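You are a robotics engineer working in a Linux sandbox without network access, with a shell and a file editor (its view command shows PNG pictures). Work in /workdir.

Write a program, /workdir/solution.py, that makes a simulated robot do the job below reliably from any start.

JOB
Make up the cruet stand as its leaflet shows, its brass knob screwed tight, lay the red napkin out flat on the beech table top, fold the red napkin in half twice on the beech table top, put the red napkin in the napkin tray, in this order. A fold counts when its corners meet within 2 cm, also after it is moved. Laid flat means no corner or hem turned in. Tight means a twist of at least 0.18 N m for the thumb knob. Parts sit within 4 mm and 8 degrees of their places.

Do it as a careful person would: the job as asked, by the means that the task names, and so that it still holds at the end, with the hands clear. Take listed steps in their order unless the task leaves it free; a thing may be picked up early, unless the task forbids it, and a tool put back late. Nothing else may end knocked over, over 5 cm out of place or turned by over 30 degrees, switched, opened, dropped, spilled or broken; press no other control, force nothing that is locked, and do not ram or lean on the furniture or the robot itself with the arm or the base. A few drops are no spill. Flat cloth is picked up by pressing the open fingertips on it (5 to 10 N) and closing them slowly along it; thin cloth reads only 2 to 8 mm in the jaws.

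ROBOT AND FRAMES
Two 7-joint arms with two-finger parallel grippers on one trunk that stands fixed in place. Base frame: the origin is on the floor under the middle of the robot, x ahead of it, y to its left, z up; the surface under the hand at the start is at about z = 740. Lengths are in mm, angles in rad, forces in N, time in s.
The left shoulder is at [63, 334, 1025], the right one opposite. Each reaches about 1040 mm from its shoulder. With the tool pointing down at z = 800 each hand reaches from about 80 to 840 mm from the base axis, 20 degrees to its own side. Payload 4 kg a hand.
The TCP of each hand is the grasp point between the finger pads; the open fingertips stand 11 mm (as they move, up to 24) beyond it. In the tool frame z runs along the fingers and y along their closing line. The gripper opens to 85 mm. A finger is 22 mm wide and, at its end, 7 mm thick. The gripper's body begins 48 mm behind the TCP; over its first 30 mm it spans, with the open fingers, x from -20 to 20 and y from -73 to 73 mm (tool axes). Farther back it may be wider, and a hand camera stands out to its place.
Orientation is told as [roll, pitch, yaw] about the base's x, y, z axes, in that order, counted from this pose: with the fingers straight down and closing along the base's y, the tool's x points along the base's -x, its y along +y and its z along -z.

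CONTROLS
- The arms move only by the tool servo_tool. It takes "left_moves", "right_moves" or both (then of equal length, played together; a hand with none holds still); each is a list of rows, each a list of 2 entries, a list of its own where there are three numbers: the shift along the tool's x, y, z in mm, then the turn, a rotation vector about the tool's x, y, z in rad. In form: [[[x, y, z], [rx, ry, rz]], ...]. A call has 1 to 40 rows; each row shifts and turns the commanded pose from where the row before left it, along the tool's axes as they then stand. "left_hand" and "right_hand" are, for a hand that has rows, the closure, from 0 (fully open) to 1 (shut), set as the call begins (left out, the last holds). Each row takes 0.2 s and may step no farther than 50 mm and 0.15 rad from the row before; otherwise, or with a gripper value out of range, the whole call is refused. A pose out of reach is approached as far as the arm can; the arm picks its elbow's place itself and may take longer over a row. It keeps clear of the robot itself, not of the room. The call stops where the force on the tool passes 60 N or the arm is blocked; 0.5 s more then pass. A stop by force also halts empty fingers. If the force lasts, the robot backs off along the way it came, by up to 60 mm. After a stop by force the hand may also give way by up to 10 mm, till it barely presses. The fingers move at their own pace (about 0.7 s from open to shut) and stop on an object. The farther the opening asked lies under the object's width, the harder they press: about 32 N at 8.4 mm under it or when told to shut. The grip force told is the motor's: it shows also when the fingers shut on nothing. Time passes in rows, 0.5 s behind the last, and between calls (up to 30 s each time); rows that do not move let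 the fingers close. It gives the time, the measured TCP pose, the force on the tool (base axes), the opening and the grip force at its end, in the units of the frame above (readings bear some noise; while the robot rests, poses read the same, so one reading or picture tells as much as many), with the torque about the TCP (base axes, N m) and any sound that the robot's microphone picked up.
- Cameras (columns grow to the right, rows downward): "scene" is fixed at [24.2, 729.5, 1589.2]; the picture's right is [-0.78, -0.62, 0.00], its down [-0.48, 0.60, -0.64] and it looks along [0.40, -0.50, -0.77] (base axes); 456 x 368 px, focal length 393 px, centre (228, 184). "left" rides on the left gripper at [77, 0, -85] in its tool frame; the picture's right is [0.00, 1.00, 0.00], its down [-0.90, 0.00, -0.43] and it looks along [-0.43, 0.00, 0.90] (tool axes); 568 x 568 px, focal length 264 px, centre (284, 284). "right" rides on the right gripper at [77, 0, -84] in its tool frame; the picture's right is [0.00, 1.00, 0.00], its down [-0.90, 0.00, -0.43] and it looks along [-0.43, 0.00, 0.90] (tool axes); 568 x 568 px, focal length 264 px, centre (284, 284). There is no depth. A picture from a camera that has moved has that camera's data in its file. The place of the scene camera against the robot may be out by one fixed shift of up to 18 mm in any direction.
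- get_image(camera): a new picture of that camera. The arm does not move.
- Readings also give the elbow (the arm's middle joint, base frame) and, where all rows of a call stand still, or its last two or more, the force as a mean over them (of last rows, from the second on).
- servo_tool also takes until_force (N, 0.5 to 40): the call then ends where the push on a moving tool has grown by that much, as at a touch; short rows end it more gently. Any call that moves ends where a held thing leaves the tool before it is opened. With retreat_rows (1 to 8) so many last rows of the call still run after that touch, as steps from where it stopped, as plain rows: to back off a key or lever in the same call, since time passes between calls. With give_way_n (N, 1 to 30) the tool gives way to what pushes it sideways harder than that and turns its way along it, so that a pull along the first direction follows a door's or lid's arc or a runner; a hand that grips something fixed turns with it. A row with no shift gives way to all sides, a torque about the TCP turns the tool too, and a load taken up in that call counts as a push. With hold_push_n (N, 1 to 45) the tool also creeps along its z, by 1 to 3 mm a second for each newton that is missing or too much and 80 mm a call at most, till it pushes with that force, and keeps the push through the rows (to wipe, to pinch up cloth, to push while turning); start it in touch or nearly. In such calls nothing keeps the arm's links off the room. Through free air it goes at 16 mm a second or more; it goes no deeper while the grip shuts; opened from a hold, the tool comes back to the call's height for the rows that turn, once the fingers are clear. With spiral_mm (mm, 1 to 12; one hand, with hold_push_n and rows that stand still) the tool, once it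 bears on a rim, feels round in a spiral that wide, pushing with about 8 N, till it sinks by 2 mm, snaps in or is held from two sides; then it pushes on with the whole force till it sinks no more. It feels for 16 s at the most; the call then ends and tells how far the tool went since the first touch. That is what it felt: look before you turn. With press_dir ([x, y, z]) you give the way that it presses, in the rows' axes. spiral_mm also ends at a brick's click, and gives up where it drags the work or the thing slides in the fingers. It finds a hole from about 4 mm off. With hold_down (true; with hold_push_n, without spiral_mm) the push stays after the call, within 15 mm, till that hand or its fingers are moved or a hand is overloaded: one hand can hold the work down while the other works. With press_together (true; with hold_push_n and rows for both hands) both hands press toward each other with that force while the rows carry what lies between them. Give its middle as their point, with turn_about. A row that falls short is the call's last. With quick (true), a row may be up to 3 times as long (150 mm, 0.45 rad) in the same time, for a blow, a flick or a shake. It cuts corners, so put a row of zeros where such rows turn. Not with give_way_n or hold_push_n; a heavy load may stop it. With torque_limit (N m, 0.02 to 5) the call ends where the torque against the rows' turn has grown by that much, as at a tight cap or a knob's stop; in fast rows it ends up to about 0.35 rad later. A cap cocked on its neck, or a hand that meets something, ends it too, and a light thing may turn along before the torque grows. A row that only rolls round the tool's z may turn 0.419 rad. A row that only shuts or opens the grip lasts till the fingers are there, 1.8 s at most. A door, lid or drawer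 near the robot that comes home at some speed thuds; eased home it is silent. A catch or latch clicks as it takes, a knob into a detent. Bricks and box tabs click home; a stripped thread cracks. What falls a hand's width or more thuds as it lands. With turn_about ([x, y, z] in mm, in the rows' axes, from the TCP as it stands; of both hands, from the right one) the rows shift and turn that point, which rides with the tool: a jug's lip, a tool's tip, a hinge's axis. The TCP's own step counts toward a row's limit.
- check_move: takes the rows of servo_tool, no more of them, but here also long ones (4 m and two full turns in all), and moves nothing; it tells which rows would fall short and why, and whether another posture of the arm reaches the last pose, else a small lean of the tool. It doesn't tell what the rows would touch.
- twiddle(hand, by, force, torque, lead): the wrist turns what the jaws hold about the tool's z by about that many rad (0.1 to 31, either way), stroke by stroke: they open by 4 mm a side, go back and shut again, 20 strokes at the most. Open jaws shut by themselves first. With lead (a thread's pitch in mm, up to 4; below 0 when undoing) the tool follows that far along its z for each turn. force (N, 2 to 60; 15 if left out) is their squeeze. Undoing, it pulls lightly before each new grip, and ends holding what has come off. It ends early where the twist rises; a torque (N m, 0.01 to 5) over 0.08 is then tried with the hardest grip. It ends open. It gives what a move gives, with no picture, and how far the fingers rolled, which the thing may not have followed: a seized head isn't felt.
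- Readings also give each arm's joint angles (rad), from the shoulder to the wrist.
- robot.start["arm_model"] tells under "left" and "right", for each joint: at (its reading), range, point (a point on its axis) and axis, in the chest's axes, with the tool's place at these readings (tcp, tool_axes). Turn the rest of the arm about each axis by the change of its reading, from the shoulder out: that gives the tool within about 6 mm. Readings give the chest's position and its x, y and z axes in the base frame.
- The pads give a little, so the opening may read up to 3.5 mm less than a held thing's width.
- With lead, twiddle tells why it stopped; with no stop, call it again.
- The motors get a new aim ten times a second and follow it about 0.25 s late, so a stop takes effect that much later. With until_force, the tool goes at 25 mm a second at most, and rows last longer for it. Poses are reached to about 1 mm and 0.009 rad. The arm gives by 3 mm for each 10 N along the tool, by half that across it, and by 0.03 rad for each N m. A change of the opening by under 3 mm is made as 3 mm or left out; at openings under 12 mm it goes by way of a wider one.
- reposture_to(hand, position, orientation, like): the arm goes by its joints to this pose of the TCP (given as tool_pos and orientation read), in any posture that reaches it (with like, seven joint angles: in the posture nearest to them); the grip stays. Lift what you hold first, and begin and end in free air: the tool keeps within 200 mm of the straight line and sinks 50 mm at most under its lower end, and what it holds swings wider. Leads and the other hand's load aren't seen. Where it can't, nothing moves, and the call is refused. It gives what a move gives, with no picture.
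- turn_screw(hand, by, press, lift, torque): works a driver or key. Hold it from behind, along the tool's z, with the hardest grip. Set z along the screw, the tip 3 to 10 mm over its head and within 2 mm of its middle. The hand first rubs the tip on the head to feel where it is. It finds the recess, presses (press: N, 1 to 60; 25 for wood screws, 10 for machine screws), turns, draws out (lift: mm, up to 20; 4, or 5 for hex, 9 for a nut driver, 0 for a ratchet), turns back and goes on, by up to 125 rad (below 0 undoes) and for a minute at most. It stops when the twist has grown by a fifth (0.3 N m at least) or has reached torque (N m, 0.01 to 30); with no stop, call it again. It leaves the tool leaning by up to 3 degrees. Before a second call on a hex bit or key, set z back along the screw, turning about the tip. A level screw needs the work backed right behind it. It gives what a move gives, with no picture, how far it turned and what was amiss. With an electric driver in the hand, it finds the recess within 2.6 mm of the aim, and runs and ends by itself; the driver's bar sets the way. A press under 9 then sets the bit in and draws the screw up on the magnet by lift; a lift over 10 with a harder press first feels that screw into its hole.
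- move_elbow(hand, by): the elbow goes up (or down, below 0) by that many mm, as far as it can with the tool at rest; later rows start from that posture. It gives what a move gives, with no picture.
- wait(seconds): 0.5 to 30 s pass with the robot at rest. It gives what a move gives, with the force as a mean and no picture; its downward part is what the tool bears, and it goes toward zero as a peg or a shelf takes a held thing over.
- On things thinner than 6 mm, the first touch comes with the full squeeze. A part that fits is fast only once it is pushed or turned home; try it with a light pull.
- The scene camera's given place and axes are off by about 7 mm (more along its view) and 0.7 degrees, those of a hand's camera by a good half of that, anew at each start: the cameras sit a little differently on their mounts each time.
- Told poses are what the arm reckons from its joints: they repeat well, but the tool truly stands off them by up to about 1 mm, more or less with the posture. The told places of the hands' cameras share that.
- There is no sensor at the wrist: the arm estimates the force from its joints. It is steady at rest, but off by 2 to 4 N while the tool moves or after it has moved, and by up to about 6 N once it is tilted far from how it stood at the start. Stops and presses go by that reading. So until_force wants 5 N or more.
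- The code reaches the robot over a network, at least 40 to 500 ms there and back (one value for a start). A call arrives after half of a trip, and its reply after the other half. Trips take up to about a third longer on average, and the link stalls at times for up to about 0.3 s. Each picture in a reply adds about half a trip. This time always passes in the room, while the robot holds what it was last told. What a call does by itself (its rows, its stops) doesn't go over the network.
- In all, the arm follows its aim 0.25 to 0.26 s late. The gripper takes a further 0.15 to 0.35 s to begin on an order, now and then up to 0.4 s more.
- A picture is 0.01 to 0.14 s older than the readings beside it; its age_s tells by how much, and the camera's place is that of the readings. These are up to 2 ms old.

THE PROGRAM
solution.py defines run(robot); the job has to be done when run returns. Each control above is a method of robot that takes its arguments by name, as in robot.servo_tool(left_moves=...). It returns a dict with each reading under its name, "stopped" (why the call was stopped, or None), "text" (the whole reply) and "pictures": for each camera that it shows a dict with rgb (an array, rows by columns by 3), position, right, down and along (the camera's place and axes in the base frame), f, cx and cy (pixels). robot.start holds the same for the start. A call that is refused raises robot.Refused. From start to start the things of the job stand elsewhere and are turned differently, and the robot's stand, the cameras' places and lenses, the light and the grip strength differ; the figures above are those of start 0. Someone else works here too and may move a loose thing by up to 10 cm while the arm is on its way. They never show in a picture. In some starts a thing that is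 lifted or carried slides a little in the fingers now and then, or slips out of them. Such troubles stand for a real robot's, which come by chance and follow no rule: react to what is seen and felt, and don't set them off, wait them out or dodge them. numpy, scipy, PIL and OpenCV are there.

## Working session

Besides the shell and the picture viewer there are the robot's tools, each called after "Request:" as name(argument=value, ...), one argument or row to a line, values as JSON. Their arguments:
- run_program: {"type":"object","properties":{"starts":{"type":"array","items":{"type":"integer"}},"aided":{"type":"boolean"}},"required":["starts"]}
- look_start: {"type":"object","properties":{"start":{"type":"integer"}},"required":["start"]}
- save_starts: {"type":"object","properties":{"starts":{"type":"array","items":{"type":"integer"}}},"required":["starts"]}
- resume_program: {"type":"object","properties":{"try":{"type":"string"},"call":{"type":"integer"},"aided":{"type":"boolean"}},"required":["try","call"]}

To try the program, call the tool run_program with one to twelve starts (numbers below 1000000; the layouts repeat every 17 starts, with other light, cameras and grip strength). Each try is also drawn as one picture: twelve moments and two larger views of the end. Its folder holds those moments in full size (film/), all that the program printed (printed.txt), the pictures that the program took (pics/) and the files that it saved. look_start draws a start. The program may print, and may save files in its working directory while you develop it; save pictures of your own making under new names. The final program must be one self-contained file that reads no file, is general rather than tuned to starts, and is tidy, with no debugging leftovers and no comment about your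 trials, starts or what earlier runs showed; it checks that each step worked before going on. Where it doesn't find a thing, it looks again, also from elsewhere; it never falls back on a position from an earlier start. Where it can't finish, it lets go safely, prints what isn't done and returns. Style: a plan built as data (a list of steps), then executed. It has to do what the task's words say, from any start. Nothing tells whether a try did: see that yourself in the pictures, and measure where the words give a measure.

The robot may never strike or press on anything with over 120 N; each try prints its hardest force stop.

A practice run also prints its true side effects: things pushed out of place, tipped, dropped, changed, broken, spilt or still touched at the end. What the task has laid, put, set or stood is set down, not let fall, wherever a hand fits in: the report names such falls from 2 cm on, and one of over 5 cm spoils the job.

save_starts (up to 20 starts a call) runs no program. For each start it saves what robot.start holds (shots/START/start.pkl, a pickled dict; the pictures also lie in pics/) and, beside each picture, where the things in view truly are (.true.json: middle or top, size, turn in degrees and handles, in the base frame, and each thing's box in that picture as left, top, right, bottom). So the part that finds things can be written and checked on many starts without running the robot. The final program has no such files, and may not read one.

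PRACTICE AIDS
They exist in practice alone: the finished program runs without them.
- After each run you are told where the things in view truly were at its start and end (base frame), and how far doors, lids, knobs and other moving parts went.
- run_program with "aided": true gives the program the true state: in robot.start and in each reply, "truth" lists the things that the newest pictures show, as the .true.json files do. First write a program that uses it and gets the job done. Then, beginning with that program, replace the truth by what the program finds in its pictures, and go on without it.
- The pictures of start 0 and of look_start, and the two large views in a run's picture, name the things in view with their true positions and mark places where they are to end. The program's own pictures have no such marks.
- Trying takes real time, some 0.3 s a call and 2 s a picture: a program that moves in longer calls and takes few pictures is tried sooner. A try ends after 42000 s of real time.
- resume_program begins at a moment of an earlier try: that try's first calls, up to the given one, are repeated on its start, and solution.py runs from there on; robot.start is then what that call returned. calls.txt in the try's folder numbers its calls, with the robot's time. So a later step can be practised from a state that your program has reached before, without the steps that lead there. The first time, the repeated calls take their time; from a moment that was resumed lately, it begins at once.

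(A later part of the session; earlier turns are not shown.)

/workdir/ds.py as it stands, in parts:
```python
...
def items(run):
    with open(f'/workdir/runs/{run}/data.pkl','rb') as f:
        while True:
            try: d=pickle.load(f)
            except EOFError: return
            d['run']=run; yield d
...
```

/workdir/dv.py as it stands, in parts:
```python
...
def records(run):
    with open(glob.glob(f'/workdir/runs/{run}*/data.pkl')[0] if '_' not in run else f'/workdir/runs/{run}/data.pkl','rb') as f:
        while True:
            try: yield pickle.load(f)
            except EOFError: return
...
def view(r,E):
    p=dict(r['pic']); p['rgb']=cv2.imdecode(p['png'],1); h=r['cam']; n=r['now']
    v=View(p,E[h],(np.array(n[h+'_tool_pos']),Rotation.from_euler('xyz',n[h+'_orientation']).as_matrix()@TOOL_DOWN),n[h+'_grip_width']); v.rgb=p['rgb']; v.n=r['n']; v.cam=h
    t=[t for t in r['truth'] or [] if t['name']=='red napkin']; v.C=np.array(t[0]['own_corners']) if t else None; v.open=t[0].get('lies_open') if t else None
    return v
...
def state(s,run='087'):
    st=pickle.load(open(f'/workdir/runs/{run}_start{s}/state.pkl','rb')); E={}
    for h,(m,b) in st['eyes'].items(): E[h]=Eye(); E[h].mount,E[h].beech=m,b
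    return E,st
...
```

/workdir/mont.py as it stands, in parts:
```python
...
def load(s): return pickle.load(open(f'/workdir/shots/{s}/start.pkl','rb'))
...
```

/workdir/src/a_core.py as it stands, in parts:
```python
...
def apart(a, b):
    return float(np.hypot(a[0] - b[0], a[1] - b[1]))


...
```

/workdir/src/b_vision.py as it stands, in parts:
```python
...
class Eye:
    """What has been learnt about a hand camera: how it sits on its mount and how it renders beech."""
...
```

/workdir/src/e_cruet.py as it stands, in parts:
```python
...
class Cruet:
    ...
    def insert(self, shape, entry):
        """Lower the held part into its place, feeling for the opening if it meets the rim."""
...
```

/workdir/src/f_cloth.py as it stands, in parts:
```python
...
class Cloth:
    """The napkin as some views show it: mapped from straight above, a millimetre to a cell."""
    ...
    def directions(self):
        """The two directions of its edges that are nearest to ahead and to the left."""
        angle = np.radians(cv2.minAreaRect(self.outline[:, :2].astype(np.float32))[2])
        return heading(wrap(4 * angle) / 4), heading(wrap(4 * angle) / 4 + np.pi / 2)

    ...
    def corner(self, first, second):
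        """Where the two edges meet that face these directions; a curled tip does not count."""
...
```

View /workdir/v/a.png

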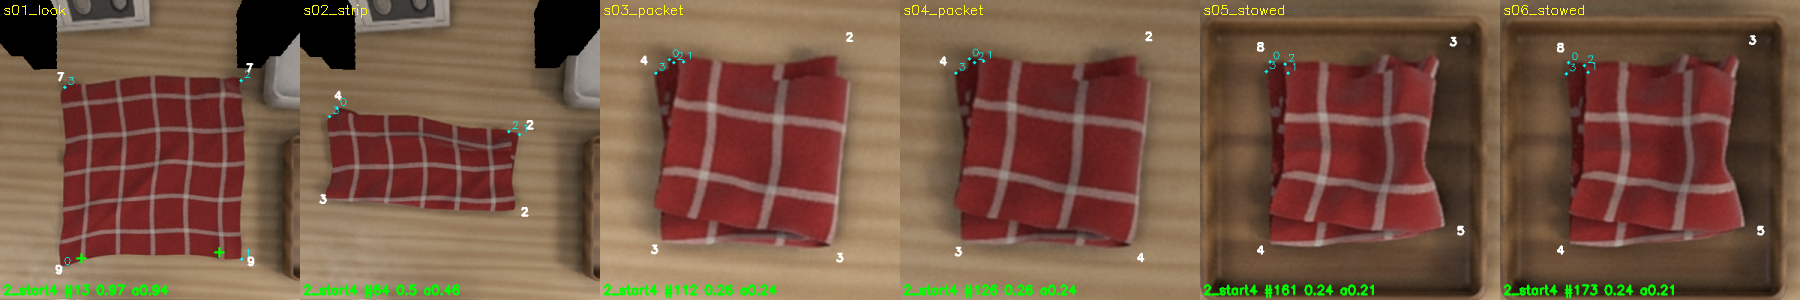

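```bash
cd /workdir; cat > /tmp/e1.py <<'EOF'
import sys; sys.path.insert(0,'/workdir')
from dv import *
def DEV(*a): pass
for run in ['142']+[f'136_start{s}' for s in (38,44,50,52,54,56,57,58,59,63,64,65)]:
    d=glob.glob(f'/workdir/runs/{run}*')[0]; st=pickle.load(open(d+'/state.pkl','rb')); E={}
    for h,(m,b) in st['eyes'].items(): E[h]=Eye(); E[h].mount,E[h].beech=m,b
    errs=[]; n=0
    for r in records(d.split('/')[-1]):
        if r['cam']!='right' or abs(r['now']['right_tool_pos'][2]-1040)>3 or apart(r['now']['right_tool_pos'],st['spot'])>5: continue
        v=view(r,E)
        if v.open is None or v.open<0.88: continue
        try: cl=Cloth([v],st['spot'],300)
        except Failed: continue
        a,l=cl.directions()
        for k,(sa,sl) in enumerate(((1,1),(1,-1),(-1,1),(-1,-1))):
            c=cl.corner(sa*a,sl*l); t=min(v.C,key=lambda p:apart(p,c))
            if apart(t,c)<15 and t[2]<744: errs.append([k,*(c-t)[:2]])
        n+=1
        if n>=5: break
    errs=np.array(errs)
    if len(errs): print(run,n,[np.median(errs[errs[:,0]==k,1:],0).round().astype(int).tolist() if (errs[:,0]==k).any() else None for k in range(4)],'mount',np.round(E['right'].mount,3).tolist())
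EOF
python3 /tmp/e1.py; grep -n "^def calibrate" -A42 src/b_vision.py; grep -n "^def refine_mount" -A28 src/c_things.py
```

```text
142 1 [[5, 9], [2, 6], [0, 5], [-3, -1]] mount [-4.351, 0.663, -6.043, 0.0, -0.003, -0.006]
136_start38 5 [[6, 5], None, [-3, 1], [1, 2]] mount [-2.623, 1.008, -2.597, 0.002, -0.002, -0.002]
136_start44 5 [[3, 0], [-1, -2], [3, 3], [0, -1]] mount [2.685, 3.699, -5.766, -0.0, 0.003, 0.002]
136_start50 5 [None, None, [-2, -1], [-6, 2]] mount [1.904, 3.698, -1.266, -0.001, -0.003, 0.0]
136_start52 5 [[0, 1], [1, 1], [2, 5], [2, -1]] mount [-3.951, 2.392, -4.223, 0.002, -0.003, -0.003]
136_start54 5 [None, None, None, [2, -2]] mount [3.235, -0.498, -9.268, -0.0, 0.0, -0.001]
136_start56 5 [[4, 1], [7, -2], [3, 3], [3, -4]] mount [0.991, -1.919, 3.332, 0.002, -0.003, 0.0]
136_start57 5 [[-3, -2], [1, -2], [-1, 10], [-1, -6]] mount [-0.633, 2.384, -3.644, -0.001, 0.001, 0.001]
136_start58 5 [None, [0, 0], [-2, 4], [-2, -1]] mount [-0.081, 3.686, -2.494, -0.001, 0.001, -0.001]
136_start59 4 [[-1, 12], [-6, 1], [-1, 4], [-7, -5]] mount [-4.846, 2.235, -4.163, -0.003, 0.003, 0.004]
136_start63 5 [[5, 6], [1, -1], [-1, 0], [-1, -1]] mount [3.171, 2.197, 1.117, 0.001, -0.003, -0.007]
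136_start64 5 [None, None, [-3, 2], [-10, -7]] mount [-4.569, -0.94, -0.069, -0.001, -0.007, -0.009]
136_start65 5 [[1, -1], [2, -1], [-1, 0], [2, -1]] mount [0.197, -2.969, 2.972, -0.001, -0.0, 0.001]
202:def calibrate(eye, views):
203-    """Learn a camera's mount from its own fingertips, and its colour of beech, from views of the table."""
204-    contour = finger_contour(views)
205-    image = cv2.GaussianBlur(contour(np.zeros(6))[0], (0, 0), 1.2)
206-
207-    def contrast(mount):
208-        _, pixels, ahead = contour(mount)
209-        across = 2 * right_of(pixels, ahead)
210-        return np.clip(pick(image, pixels + across) - pick(image, pixels - across), -0.4, 0.4).sum()
211-
212-    sideways, forward = np.arange(-9, 9.1, 1.5), np.arange(-18, 18.1, 3.0)
213-    rough = max((np.r_[shift, 0, 0, 0] for shift in itertools.product(sideways, sideways, forward)), key=contrast)
214-    eye.mount, fitting = fit_edges(lambda mount: [contour(mount)], rough, MOUNT_SPREAD, (5, 3, 2))
215-    if fitting < 48:
216-        raise Failed("the camera does not show the fingertips clearly")
217-    samples = np.vstack([view.logs[20:300:4, 80:-80:4].reshape(-1, 3) for view in views])
218-    woody = samples[(samples[:, 1] > 0.04) & (samples[:, 1] < 0.3) & (samples[:, 2] > 0.06) & (samples[:, 2] < 0.5)]
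219-    eye.beech = np.median(woody, 0)
220-    eye.beech = np.median(woody[(np.abs(woody - eye.beech) < [0.5, 0.05, 0.08]).all(1)], 0)
93:def refine_mount(eye, stand, open_views, stand_views):
94-    """Fit the camera's mount to its fingertips and to the stand seen from several sides at once."""
95-    fingers = finger_contour(open_views)
96-
97-    def contours(x):
98-        return [fingers(x[3:])] + [edge for view in stand_views for edge in Stand(x, x[2]).edges(view, x[3:], stand)]
99-
100-    best, _ = fit_edges(contours, np.r_[stand.middle[:2], stand.angle, eye.mount], np.r_[20, 20, 0.3, MOUNT_SPREAD],
101-                        (4, 3, 2))
102-    eye.mount = best[3:]
103-    return Stand(best, best[2], stand.tints)
104-
105-
106-class Shape:
107-    """A turned part, from a profile of (height, radius, tint of the surface that follows)."""
108-
109-    def __init__(self, name, profile, grip_height):
110-        self.name, self.grip_height = name, grip_height
111-        self.profile = np.array([corner[:2] for corner in profile], float)
112-        self.height, self.radius = self.profile.max(0)
113-        self.profile[:, 0] -= self.height / 2
114-        self.tints, self.tint = [corner[2] for corner in profile], profile[2][2]
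115-        self.skins = {fine: self.skin(self.radius / (6 if fine else 3)) for fine in (False, True)}
116-
117-    def skin(self, spacing):
118-        """Points all over the surface: their places about the middle, normals, areas and tints."""
119-        patches = []
120-        for first, second, tint in zip(self.profile, self.profile[1:], self.tints):
121-            length, (rise, flare) = np.linalg.norm(second - first), unit(second - first)
```

```bash
cd /workdir; sh() { echo "## $1"; awk -v a=$2 -v b=$3 '/^#[0-9]/{n=substr($1,2)+0; p=(n>=a&&n<=b)} p{print}' runs/$1/log.txt | sed 's/, /,/g; s/q\[[^]]*\] //g; s/servo //' | grep -v 'same\|pic' | cut -c1-${4:-150}; }; sh 142_start4 20 33; sh 142_start4 136 147;  grep -c missed runs/141*/log.txt
```

```text
## 142_start4
#20 931.5 R1 [624.3,-42.4,769.7] [-0.0,0.0,-3.1] F[-1,0,-1] w48.4 g0.0  [1s] 
#21 933.4 L7 [613.9,194.2,762.5] [0.0,0.0,-3.1] F[-1,2,7] w48.4 g0.7 R7 [625.1,-40.5,762.6] [-0.0,0.0,-3.1] F[-3,-2,9] w49.3 g1.7  [4s] 
#22 934.5 L3 [614.8,195.0,764.2] [0.0,0.0,-3.1] F[1,0,9] w36.8 g1.1 R3 [624.8,-41.2,764.4] [0.0,0.01,-3.1] F[-3,0,10] w36.8 g3.0  [4s] 
#23 936.2 L3 [614.4,194.0,765.3] [0.0,0.0,-3.11] F[1,-1,9] w20.0 g2.6 R3 [624.4,-42.9,765.6] [-0.0,0.0,-3.1] F[1,0,9] w22.9 g2.8  [5s] 
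#24 937.4 L3 [613.9,195.1,765.4] [0.0,-0.0,-3.1] F[1,-2,7] w3.5 g6.0 R3 [622.5,-40.0,765.6] [-0.0,-0.0,-3.1] F[0,2,8] w5.2 g3.0  [4s] 
#25 938.6 L1 [613.9,195.4,765.2] [0.0,-0.0,-3.1] F[1,-1,8] w5.2 g0.4 R1 [622.6,-40.1,765.6] [-0.01,-0.0,-3.1] F[-2,2,8] w8.4 g0.2  [4s] 
#26 944.1 L1 [613.7,195.2,765.1] [0.01,0.0,-3.1] F[2,-2,8] w2.0 g24.8 R1 [622.2,-39.2,765.7] [-0.0,-0.0,-3.1] F[0,1,8] w1.2 g11.7  [20s] 
#27 945.4 R1 [622.3,-39.4,765.7] [-0.0,-0.0,-3.1] F[0,1,8] w2.3 g0.1  [5s] 
#28 946.8 R1 [622.3,-39.6,765.7] [-0.01,-0.0,-3.1] F[-2,2,8] w1.2 g25.0  [6s] 
>>   pinched  #29 [[307,226,741],[332,-88,741],[624,-57,740],[620,208,740]] tips [([614,195,741],2.0),([622,-39,742],1.2)]
#30 948.5 L5 [612.1,197.8,869.0] [-0.0,-0.0,-3.1] F[1,1,1] w2.0 g25.0 R5 [622.9,-44.5,867.5] [0.01,-0.01,-3.1] F[0,-1,-2] w0.9 g24.9  [6s] 
#31 951.4 L10 [478.8,185.9,1098.1] [-0.0,0.0,3.14] F[1,1,1] w2.0 g24.7 R10 [479.0,-36.6,1098.7] [0.0,0.0,-3.14] F[0,-1,0] w0.9 g24.8  [10s] 
#32 953.2 L3 [479.0,206.0,1098.3] [-0.0,0.0,3.14] F[1,-2,0] w2.0 g25.2 R3 [479.0,-55.9,1099.7] [-0.0,0.0,-3.14] F[-2,2,-2] w0.9 g25.1 stopped in row 3
#33 954.0 L1 [479.5,207.6,1098.9] [0.01,-0.0,3.14] F[1,-5,0] w2.0 g24.6 R1 [480.0,-58.0,1098.6] [-0.0,0.0,-3.14] F[0,5,0] w0.9 g24.6  [3s] 
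## 142_start4
#136 1089.1 R3 [497.0,24.8,760.1] [-0.01,0.0,-0.08] F[-2,-7,17] w56.8 g7.3  [4s] 
#137 1090.3 R3 [497.6,29.4,761.7] [-0.0,0.0,-0.08] F[1,-8,14] w48.4 g5.3  [4s] 
#138 1091.4 R3 [496.2,37.0,763.0] [0.0,-0.0,-0.07] F[2,-6,15] w40.3 g4.6  [4s] 
#139 1092.6 R3 [496.1,40.2,763.9] [0.01,-0.0,-0.08] F[-2,-8,14] w32.5 g6.0  [4s] 
#140 1093.7 R3 [496.6,45.6,765.2] [0.01,0.0,-0.08] F[-1,-6,15] w24.9 g7.9  [5s] 
#141 1094.5 R1 [496.4,44.8,766.1] [0.0,0.0,-0.07] F[4,0,8] w21.5 g1.9  [4s] 
#142 1095.2 R1 [495.5,43.4,766.8] [-0.01,0.0,-0.07] F[2,0,4] w20.9 g0.1  [4s] 
#143 1096.0 R1 [495.5,43.3,767.1] [-0.01,0.0,-0.07] F[1,1,0] w20.9 g0.6  [3s] 
#144 1096.7 R1 [496.7,44.5,770.1] [0.0,0.0,-0.08] F[-2,1,-1] w20.9 g0.1  [3s] 
#145 1098.1 R4 [497.5,48.9,770.4] [0.0,0.0,-0.08] F[1,-1,0] w12.8 g4.9  [6s] 
#146 1100.2 R4 [497.9,53.9,770.9] [0.01,-0.0,-0.08] F[0,-1,0] w10.4 g21.0  [8s] 
>>   scooped  #147 order 3021 [563,156,741] [[12,-12,1],[9,-16,7],[2,-24,20]] SPREAD 31 24 tips [([401,420,1069],85.3),([498,54,747],10.4)]
3
```

```bash
cd /workdir; wc -l src/*.py; cat mk.sh; cat exp/loop.py; cat exp/dv2.py
```

```text
   261 src/a_core.py
   220 src/b_vision.py
   389 src/c_things.py
    70 src/d_place.py
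   510 src/e_cruet.py
    65 src/f_boxes.py
   116 src/f_cloth.py
   215 src/g_hands.py
   352 src/h_napkin.py
    71 src/y_plan.py
    38 src/z_dev.py
  2307 total
#!/bin/bash
cd /workdir; (cat src/[a-y]_*.py src/z_dev.py; echo "S=${S:-0}"; cat "$@") > solution.py; python3 -m py_compile solution.py
VERB[0]=2
DEVCAMS.update(scooped='lr')
T0=_time.time(); CAP=62*60
_lg=Body.call
def _capped(self,control,**a):
    if _time.time()-T0>CAP: log('!! TIME CAP'); raise SystemExit
    return _lg(self,control,**a)
Body.call=_capped
TRIES=3
def pairs(C):
    return min(max(np.linalg.norm(C[a]-C[b]),np.linalg.norm(C[c]-C[d])) for a,b,c,d in ((0,1,3,2),(0,3,1,2)))
def attempt(nk,name,f):
    ok=carry_out(Step(name,f,nk.let_go)); log(f'>> == {name}: {ok} call {_n[0]} real {(_time.time()-T0)/60:.0f} min'); return ok
def closeups(nk,tag,top=True):
    TAG[0]=tag
    for h in HANDS: nk.place.look(h)
    TAG[0]=''
def packet_views(nk,tag):
    cl=nk.cloth; c=cl.corner(LEFTWARD,AHEAD); TAG[0]=tag
    nk.place.view_from('right',at(cl.middle+[20,0,0],900),TOOL_DOWN); TAG[0]=''
def rounds(nk):
    b=nk.body
    while True:
        if not attempt(nk,'flat',nk.lay_flat): continue
        if not attempt(nk,'fold1',lambda:(nk.fold_once(),closeups(nk,'strip'))): continue
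        attempt(nk,'check1',lambda:nk.check_shape(SIDE,HALF)); g=pairs(corners(b)); log('>> RESULT1',round(g))
        if g>22: continue
        if not attempt(nk,'fold2',lambda:(nk.fold_twice(),closeups(nk,'packet'))): continue
        attempt(nk,'check2',lambda:(nk.check_shape(HALF,HALF),packet_views(nk,'packet_top'))); g=spread(corners(b)); log('>> RESULT2',g)
        if g>32: continue
        attempt(nk,'pat',lambda:(nk.smooth_corners(),nk.check_shape(HALF,HALF))); log('>> RESULT2b',spread(corners(b)))
        if not attempt(nk,'stow',nk.stow): continue
        attempt(nk,'check3',lambda:(nk.check_tray(),packet_views(nk,'tray_top'))); log('>> RESULT3',spread(corners(b)))
        attempt(nk,'pat',lambda:(nk.smooth_corners(),nk.check_tray())); log('>> RESULT3b',spread(corners(b)))
        nk.place.withdraw('right')
def run(robot):
    place=Workplace(robot); cruet=Cruet(place); nk=Napkin(place,cruet); plan=make_plan(cruet,nk)
    execute(plan[:[s.name for s in plan].index('lay the napkin out flat')]); log(f'>> == cruet done {len(cruet.fitted)} real {(_time.time()-T0)/60:.0f} min')
    if nk.spot is not None: rounds(nk)
# dev hooks for the integrated program
VERB=[1]
KN2={}
def nap(b):
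    t=thing(b,'red napkin')
    if t: KN2['n']=t
    return KN2.get('n')
def corners(b): return np.array(nap(b)['own_corners'])
_s=[0]
def save(im,name):
    _s[0]+=1; cv2.imwrite(f's{_s[0]:02d}_{name}.png',im[:,:,::-1])
def snap(b,name,cam='scene',c=(520,60)):
    p=pic(b,cam); im=p['rgb']
    if cam=='scene':
        v=at(c,830)-p['position']; u=int(p['cx']+p['f']*(v@p['right'])/(v@p['along'])); w=int(p['cy']+p['f']*(v@p['down'])/(v@p['along']))
        im=cv2.resize(cv2.copyMakeBorder(im,130,130,130,130,0)[w:w+260,u:u+260],(520,520),interpolation=cv2.INTER_CUBIC)
    save(im,name)
_vinit=View.__init__
def _v2(self,picture,*a): _vinit(self,picture,*a); self.rgb=np.ascontiguousarray(picture['rgb'])
View.__init__=_v2
def spread(C): return int(max(np.linalg.norm(p-q) for p in C for q in C))
def brief(C):
    I=lambda v:np.round(v).astype(int).tolist()
    if spread(C)<75:
        o=np.argsort(C[:,2]); H=C*[1,1,0]
        return 'order',''.join(map(str,o)),I(C[o[0]]),I(C[o[1:]]-C[o[0]]),'SPREAD',spread(C),spread(H)
    for a,b,c,d in ((0,1,3,2),(0,3,1,2)):
        if max(np.linalg.norm(C[a]-C[b]),np.linalg.norm(C[c]-C[d]))<75:
            out=[]
            for i,j in sorted(((a,b),(c,d)),key=lambda p:-C[p[0]][1]):
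                if C[i][2]>C[j][2]: i,j=j,i
                out+=[f'{i}{j}',I(C[i]),I(C[j]-C[i])]
            return out
    return (I(C),)
def shot(nk,cl,name,marks=(),half=260,c=None):
    b=nk.body; c=nk.spot+[30,0,0] if c is None else c; g=(np.arange(400)-199.5)*half/200
    P=mesh(c[0]-g,c[1]-g,cl.level); im=np.zeros((400,400,3),np.uint8)
    for v in cl.views[::-1]:
        px=v.project(P).astype(np.float32); m=v.sees(P)>0.5
        im[m]=cv2.remap(v.rgb,px[...,0],px[...,1],cv2.INTER_CUBIC)[m]
    uv=lambda k:(int(200+(c[1]-k[1])*200/half),int(200+(c[0]-k[0])*200/half))
    C=corners(b); pk=cl.peaks()
    for i,k in enumerate(C): cv2.circle(im,uv(k),2,(0,255,255),-1); cv2.putText(im,str(i),(uv(k)[0]+4,uv(k)[1]-4),0,.45,(0,255,255),1)
    for k in marks: cv2.drawMarker(im,uv(k),(0,255,0),cv2.MARKER_CROSS,12,2)
    for p in pk: cv2.putText(im,f'{p.likeness*10:.0f}',uv(p.point-18*p.inward),0,.5,(255,255,255),2)
    cv2.putText(im,f"{_os.path.basename(_os.getcwd())[-8:]} #{_n[0]} {nap(b)['lies_open']} a{cl.area/SIDE**2:.2f}",(4,392),0,.55,(0,255,0),2)
    save(im,name); log(f'>> {name} call',_n[0],'t',b.now['time_s'],'open',nap(b)['lies_open'],'area',round(cl.area/SIDE**2,3),*brief(C))
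def keep(nk):
    w,c=nk.place,nk.cruet
    _pickle.dump(dict(eyes={h:(e.mount,e.beech) for h,e in w.eyes.items()},table=dict(w.table.__dict__),stand=(c.stand.middle,c.stand.angle,c.stand.tints),board=c.board,
       boxes=[(x.middle,x.angle) for x in (nk.tray,nk.basket)],spot=nk.spot),open('state.pkl','wb'))
DEVCAMS={}
def DEV(o,tag,level=1,cloth=None,points=None):
    if cloth is not None:
        keep(o); return shot(o,cloth,tag,list((points or {}).values()),*((130,cloth.middle) if cloth.area<0.33*SIDE**2 and tag!='look' else ()))
    if not hasattr(o,'body'): return log('>>  ',tag)
    b=o.body
    if level>VERB[0] and tag not in DEVCAMS: return log('>>  ',tag) if level<3 else None
    for h in DEVCAMS.get(tag,''): snap(b,tag+h,{'l':'left','r':'right','s':'scene'}[h])
    if not DEVCAMS.get(tag): pic(b,'scene')
    C=corners(b); hs=getattr(o,'hands',o)
    log(f'>>   {tag:8s} #{_n[0]}',*brief(C),'tips',[(hs.tips(h).round().astype(int).tolist(),b.width(h)) for h in HANDS])
def resumed(robot,run):
    import glob
    w=Workplace(robot); st=_pickle.load(open(glob.glob(f'/workdir/runs/{run}*/state.pkl')[0],'rb'))
    for h,(m,be) in st['eyes'].items(): w.eyes[h].mount,w.eyes[h].beech=m,be
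    w.table=Table.__new__(Table); w.table.__dict__.update(st['table'])
    c=Cruet(w); c.stand=Stand(*st['stand']); c.board=st['board']; c.fitted=list(SHAPES)
    nk=Napkin(w,c); w.body.heeds_losses=False
    if 'boxes' in st: nk.tray,nk.basket=[Box(k,*a) for k,a in zip((TRAY,BASKET),st['boxes'])]; nk.spot=st['spot']
    return nk,w.body
def oblique(nk,name,p,frm,h='right',dist=150,lean=0.8):
    """view of point p from the side `frm` (bearing)"""
    b=nk.body; R=down(frm,-lean); cam=at(p+dist*heading(frm),TABLE+135); pos=cam-R@np.array([77,0,-85.])
    nk.place.travel(h,pos,down(frm),opening=85); b.go(h,at(pos,pos[2]+30),R); v=nk.place.look(h); u=v.project(at(p,748)).astype(int)
    im=cv2.copyMakeBorder(v.rgb,100,100,100,100,0)[u[1]+20:u[1]+180,u[0]+20:u[0]+180]; save(cv2.resize(im,(400,400),interpolation=cv2.INTER_CUBIC),name)
    b.go(h,at(pos,900),down(frm))
```

```bash
cd /workdir; cat src/g_hands.py src/y_plan.py
```

```text
# ---------------------------------------------------------------- handling cloth

SIDES = {"left": 1, "right": -1}
AHEAD, LEFTWARD = np.eye(3)[:2]


def tips_at(point, axes, opening=0.0):
    """The pose that puts the fingertips at a point."""
    return np.asarray(point, float) - axes[:, 2] * tip_reach(opening), axes


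def stance(anchors, outward, axes, inner, outer, height=0.0, tilt=0.0):
    """Poses and opening that put the pads so far outward of {hand: anchor}, the outer finger raised by a tilt."""
    opening, lean = outer - inner, turn(across(outward) * -tilt)
    offset = outward * (inner + opening / 2 * np.cos(tilt)) + UP * (height + (opening / 2 + 7) * abs(np.sin(tilt)))
    return {h: tips_at(point + offset, lean @ axes[h], opening) for h, point in anchors.items()}, opening


def crosswise(points, way):
    """The direction from the right hand's point to the left one's, and the one square to it that is nearest to `way`."""
    line = unit(at(points["left"] - points["right"], 0))
    return line, across(line) * np.sign(across(line) @ way)


def facing(line, turns):
    """Tool axes for both hands on a line from the right one to the left, each with its own yaw and lean along it."""
    return {hand: down(bearing(line) + yaw, lean, bearing(line)) for hand, (yaw, lean) in zip(HANDS, turns)}


ALONG = (np.pi / 2, 0), (np.pi / 2, 0)
WRISTS_APART = (np.pi, -0.07), (0, 0.12)


class ClothHands:
    """The ways in which the fingers take, carry and let go of cloth."""

    def __init__(self, place):
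        self.place, self.body = place, place.body
        self.holding = ()

    def tips(self, hand):
        position, axes = self.body.pose(hand)
        return position + axes[:, 2] * tip_reach(self.body.width(hand))

    def reaching(self, hand, point, axes, opening=0.0):
        """The pose with the fingertips at a point, leaned as far as it takes to reach there."""
        axes = self.body.leaning(hand, tips_at(point, axes, opening)[0], axes, 0.985)
        return tips_at(point, axes, opening)

    def level_axes(self, hand, point, closing):
        """Tool axes that close along a level direction, leaned about it as far as it takes to reach a point."""
        arm = self.body.arms[hand]
        outward = across(closing) * np.sign(across(closing) @ (point - arm.shoulder))
        leaned = [down(bearing(outward), lean) for lean in np.arange(0, 0.8, 0.04)]
        return next((axes for axes in leaned if arm.stretch(*tips_at(point + 50 * UP, axes)) < 0.98), leaned[-1])

    def empty(self, hands):
        return [hand for hand in hands if self.body.width(hand) < 0.2]

    def check_hold(self):
        for hand in self.empty(self.holding):
            raise Failed(f"the napkin is not in the {hand} hand")

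    def lead(self, points, axes, step=20.0, **options):
        """Move the shut fingertips of one hand or both straight to {hand: point}, keeping hold of the cloth."""
        poses = {h: self.reaching(h, p, axes[h]) for h, p in points.items()}
        for _ in range(2):
            touched = self.body.move(poses, step, **options)
            self.check_hold()
            if touched or not self.body.now["stopped"]:
                break
        return touched

    def carry(self, middle, line, span, height, step=20.0, turns=ALONG, lean=np.zeros(3), **options):
        """Bring both hands onto a line, so high above the table."""
        points = {hand: at(middle + sign * span / 2 * line, TABLE + height) for hand, sign in SIDES.items()}
        return self.lead(points, {h: turn(lean) @ axes for h, axes in facing(line, turns).items()}, step, **options)

    def tauten(self, middle, height, widest):
        """Draw the hands apart till the cloth between them is straight, and tell their distance."""
        span = 0.0
        for _ in range(3):
            touched = self.carry(middle, LEFTWARD, widest, height, 10, until_force=5)
            before, span = span, apart(*map(self.tips, HANDS))
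            if not touched or span - before < 15:
                break
        DEV(self, f"taut{span:.0f}", 2)
        return span - 8

    def hover(self, poses, opening, cloth=None):
        """Bring the hands, from their own sides, to poses just above the cloth, if that still lies as it was seen."""
        body, middle = self.body, np.mean([p for p, _ in poses.values()], 0)
        for hand, (position, axes) in sorted(poses.items(), reverse=True):
            self.place.travel(hand, at(position + 50 * unit(position - middle), CLEAR), axes, opening=opening)
        body.move({h: self.reaching(h, at(p, TABLE + 70), r) for h, (p, r) in poses.items()}, opening=dict.fromkeys(poses, opening))
        if cloth and not cloth.shows_in(self.place.look(max(poses)), poses[max(poses)][0]):
            raise Failed("the napkin is no longer where it was")
        body.move(poses, step=30)
        for hand, pose in poses.items():
            body.settle(hand, *pose, 1.0)

    def assume(self, poses, opening, step=45.0):
        self.body.move(poses, step, opening=dict.fromkeys(poses, opening))

    def bear(self, stances, force):
        """Press down on the cloth in the first stance, and keep pressing while the fingers go through the others."""
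        body = self.body
        for (last, _), (poses, opening) in zip([stances[0], *stances], stances):
            rows = 7 if poses is last else 3
            body.play({h: [(at(p, body.aim[h][0][2] + min(p[2] - last[h][0][2], 0)), r)] * rows for h, (p, r) in poses.items()},
                      dict.fromkeys(poses, opening), hold_push_n=force)
            body.aim.update({hand: body.pose(hand) for hand in poses})
            DEV(self, f"w{opening:.0f}", 3)

    def squeeze(self, hands, **options):
        """Fingers that met thin cloth may rest on it lightly: ease them and shut again till they press."""
        body = self.body
        for _ in range(3):
            light = {h: body.width(h) + 2.5 for h in hands if body.now[h + "_grip_force"] < 16 and not self.empty([h])}
            for openings in (light, dict.fromkeys(light, 0)) if light else ():
                body.play({hand: [body.aim[hand]] for hand in light}, openings, **options)

    def pinch(self, cloth, points, closing, axes, opening=48):
        """Gather the cloth at {hand: point} between the fingertips; a hand that misses tries again farther in."""
        poses, _ = stance({h: p + 8 * UP for h, p in points.items()}, closing, axes, -opening / 2, opening / 2)
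        self.hover(poses, opening, cloth)
        self.holding = tuple(points)
        for force in (8, 9, 10):
            self.bear([(poses, opening), (dict(poses), opening - 10), (dict(poses), opening - 26), (poses, 0)], force)
            self.squeeze(poses, hold_push_n=force)
            poses = {h: (p + 7 * unit(at(cloth.middle - p, 0)), r) for h, (p, r) in poses.items() if self.empty([h])}
            if not poses:
                return
            log(">>   missed", *poses)
            self.rise(poses, 14)
            self.assume({h: (p + 6 * UP, r) for h, (p, r) in poses.items()}, opening)
            self.assume(poses, opening)
        raise Failed("the fingers do not get hold of the napkin")

    def set_down(self, middle, way, span):
        """Land two pinched corners moving inward, so that their tips trail out, and let go."""
        line = across(way) * np.sign(across(way)[1])
        for beyond, height, wider in ((12, 28, 4), (5, 18, -14), (0, 9, -30)):
            self.carry(middle + beyond * way, line, span + wider, height, 6)
        self.unpinch(line, 14)

    def unpinch(self, line, slack=0):
        """Press two pinched corners on the table, take up the slack and open outward, which draws their ridges flat."""
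        poses, self.holding = dict(self.body.aim), ()
        DEV(self, "laid", 2)
        self.bear([({h: (p + SIDES[h] * (out + opening / 2) * line, r) for h, (p, r) in poses.items()}, opening)
                   for out, opening in dict.fromkeys(((0, 0), (slack, 0), (slack, 18), (slack, 36), (slack, 52)))], 6)
        DEV(self, "unpinched", 2)
        self.rise(poses)

    def rise(self, hands, by=70):
        self.body.move({h: self.reaching(h, self.tips(h) + by * UP, self.body.aim[h][1], self.body.width(h)) for h in hands})

    def scoop(self, cloth, edges, outward, axes, layers, bite, force=7, drop=1.5):
        """Take all layers at {hand: point of an edge}: one finger pins them, the other pushes the edge into a ridge."""
        body, edges = self.body, {h: at(p, TABLE + 7 + 2 * layers) for h, p in edges.items()}
        stances = [stance(edges, outward, axes, -bite, w - bite, tilt=-drop / (w + 7))
                   for w in np.linspace(bite + 5, 22, round((bite - 10) / 8.5))]
        self.hover(*stances[0], cloth)
        self.bear(stances, force)
        poses, _ = stance({h: at(p, self.tips(h)[2] + 4.5) for h, p in edges.items()}, outward, axes, -bite, 22 - bite)
        for _ in range(5):
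            if max(abs(p - body.pose(h)[0])[2] for h, (p, _) in poses.items()) > 0.7:
                body.move({h: (body.aim[h][0] + p - body.pose(h)[0], r) for h, (p, r) in poses.items()})
        for opening in (13, 0):
            body.move({h: (body.aim[h][0] - 4.5 * outward, None) for h in poses}, 1.5, opening=dict.fromkeys(poses, opening))
        self.squeeze(poses)
        self.holding = tuple(edges)
        self.check_hold()
        DEV(self, "scooped")

    def release(self, ahead):
        """Open the fingers without pushing on the cloth behind them, and rise."""
        hands, self.holding = self.holding, ()
        self.assume(*stance({h: self.tips(h) for h in hands}, ahead, {h: self.body.aim[h][1] for h in hands}, -6, 34))
        self.rise(hands, 80)

    def slip_out(self, ahead, upright, level):
        """Open the upper fingers of leaning hands, draw the lower ones from under the cloth, and brush its edge down."""
        held, axes = {h: self.tips(h) for h in self.holding}, {h: self.body.aim[h][1] for h in self.holding}
        upper, self.holding = {h: r[:, 1] * np.sign(r[2, 1]) for h, r in axes.items()}, ()
        for opening, by in ((16, 0), (32, 0), (50, 0), (50, 20)):
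            self.assume({h: tips_at(held[h] + upper[h] * opening / 2 + by * ahead, axes[h], opening) for h in held},
                        opening, 5 if by else 45)
        DEV(self, "opened", 2)
        for inner, height in ((-16, 10), (0, 7), (20, 5), (40, 4), (46, 70)):
            poses, _ = stance({h: at(p, level) for h, p in held.items()}, ahead, upright, inner, inner + 50, height)
            self.assume(poses, 50, 5 if height < 20 else 20)

    def pat(self, hand, points, axes):
        """Press shut fingertips on the cloth at some points."""
        self.place.travel(hand, at(points[0], CLEAR), axes, opening=0)
        for point in points:
            self.body.move({hand: self.reaching(hand, point + 38 * UP, axes)})
            pose = self.reaching(hand, point + 11 * UP, axes)
            self.body.move({hand: pose}, 14)
            self.bear([({hand: pose}, 0)], 6)
            self.rise([hand], 40)

    def part(self):
        """Raise both hands off the cloth and draw each to its own side."""
        body = self.body
        here = {hand: body.aim[hand][0] for hand in HANDS}
        if apart(*here.values()) < 330:
            away = unit(at(here["left"] - here["right"], 0))
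            for rise, spread in ((CLEAR + 20, 20 * away), (CLEAR + 60, 40 * away + [0, 110, 0])):
                goals = {h: at(here[h] + s * spread, max(here[h][2], rise)) for h, s in SIDES.items()}
                body.move({h: (p, body.leaning(h, p, body.aim[h][1], 0.985)) for h, p in goals.items()})


# ---------------------------------------------------------------- the plan

Step = collections.namedtuple("Step", "name action let_go back", defaults=[0])
TRIES = 5


def make_plan(cruet, napkin):
    """The steps in their order, each with its way to free the hands and how many steps to go back after a failure."""
    def fitting(shape):
        return functools.partial(cruet.fit, shape)

    def checking(length, width):
        return functools.partial(napkin.check_shape, length, width)

    return [Step("find the cruet stand and its parts", cruet.survey, cruet.let_go),
            Step("put the post over the rod", fitting(POST), cruet.let_go),
            Step("start the knob on the thread", cruet.start_knob, cruet.let_go),
            Step("screw the knob down", cruet.tighten_knob, cruet.let_go),
            Step("bring the wells within reach", cruet.bring_stand_in_reach, cruet.let_go),
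            *(Step(f"put the {shape.name} in its well", fitting(shape), cruet.let_go) for shape in BOTTLES),
            Step("make room on the beech top", cruet.clear_stand_away, cruet.let_go),
            Step("make sure the knob is tight", cruet.tighten_knob, cruet.let_go),
            Step("check the cruet stand", cruet.check, cruet.let_go),
            Step("find the tray and the basket", napkin.survey, napkin.let_go),
            Step("lay the napkin out flat", napkin.lay_flat, napkin.let_go),
            Step("fold the napkin in half", napkin.fold_once, napkin.let_go, back=1),
            Step("check the first fold", checking(SIDE, HALF), napkin.let_go, back=2),
            Step("fold the napkin in half again", napkin.fold_twice, napkin.let_go, back=1),
            Step("check the second fold", checking(HALF, HALF), napkin.let_go, back=4),
            Step("put the napkin in the tray", napkin.stow, napkin.let_go, back=1),
            Step("check the napkin in the tray", napkin.check_tray, napkin.let_go, back=6)]


def carry_out(step):
    """Do a step and tell whether it worked; if it did not, the hands are freed."""
    try:
        log("== STEP", step.name, _n[0])
        step.action()
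        return True
    except Failed as trouble:
        print(f"Trouble with '{step.name}': {trouble}")
        log("!! FAILED", step.name, _n[0], trouble)
    try:
        step.let_go()
    except Failed as trouble:
        print(f"Trouble while letting go: {trouble}")
        log("!! LETGO", trouble)
    return False


def execute(plan, index=0):
    failures = collections.Counter()
    while index < len(plan):
        step = plan[index]
        if carry_out(step):
            index += 1
            continue
        failures[step.name] += 1
        if failures[step.name] >= TRIES:
            print("Not done:", "; ".join(left.name for left in plan[index:]))
            return
        index -= step.back
    print("All steps are done.")


def run(robot):
    place = Workplace(robot)
    cruet = Cruet(place)
    execute(make_plan(cruet, Napkin(place, cruet)))
```

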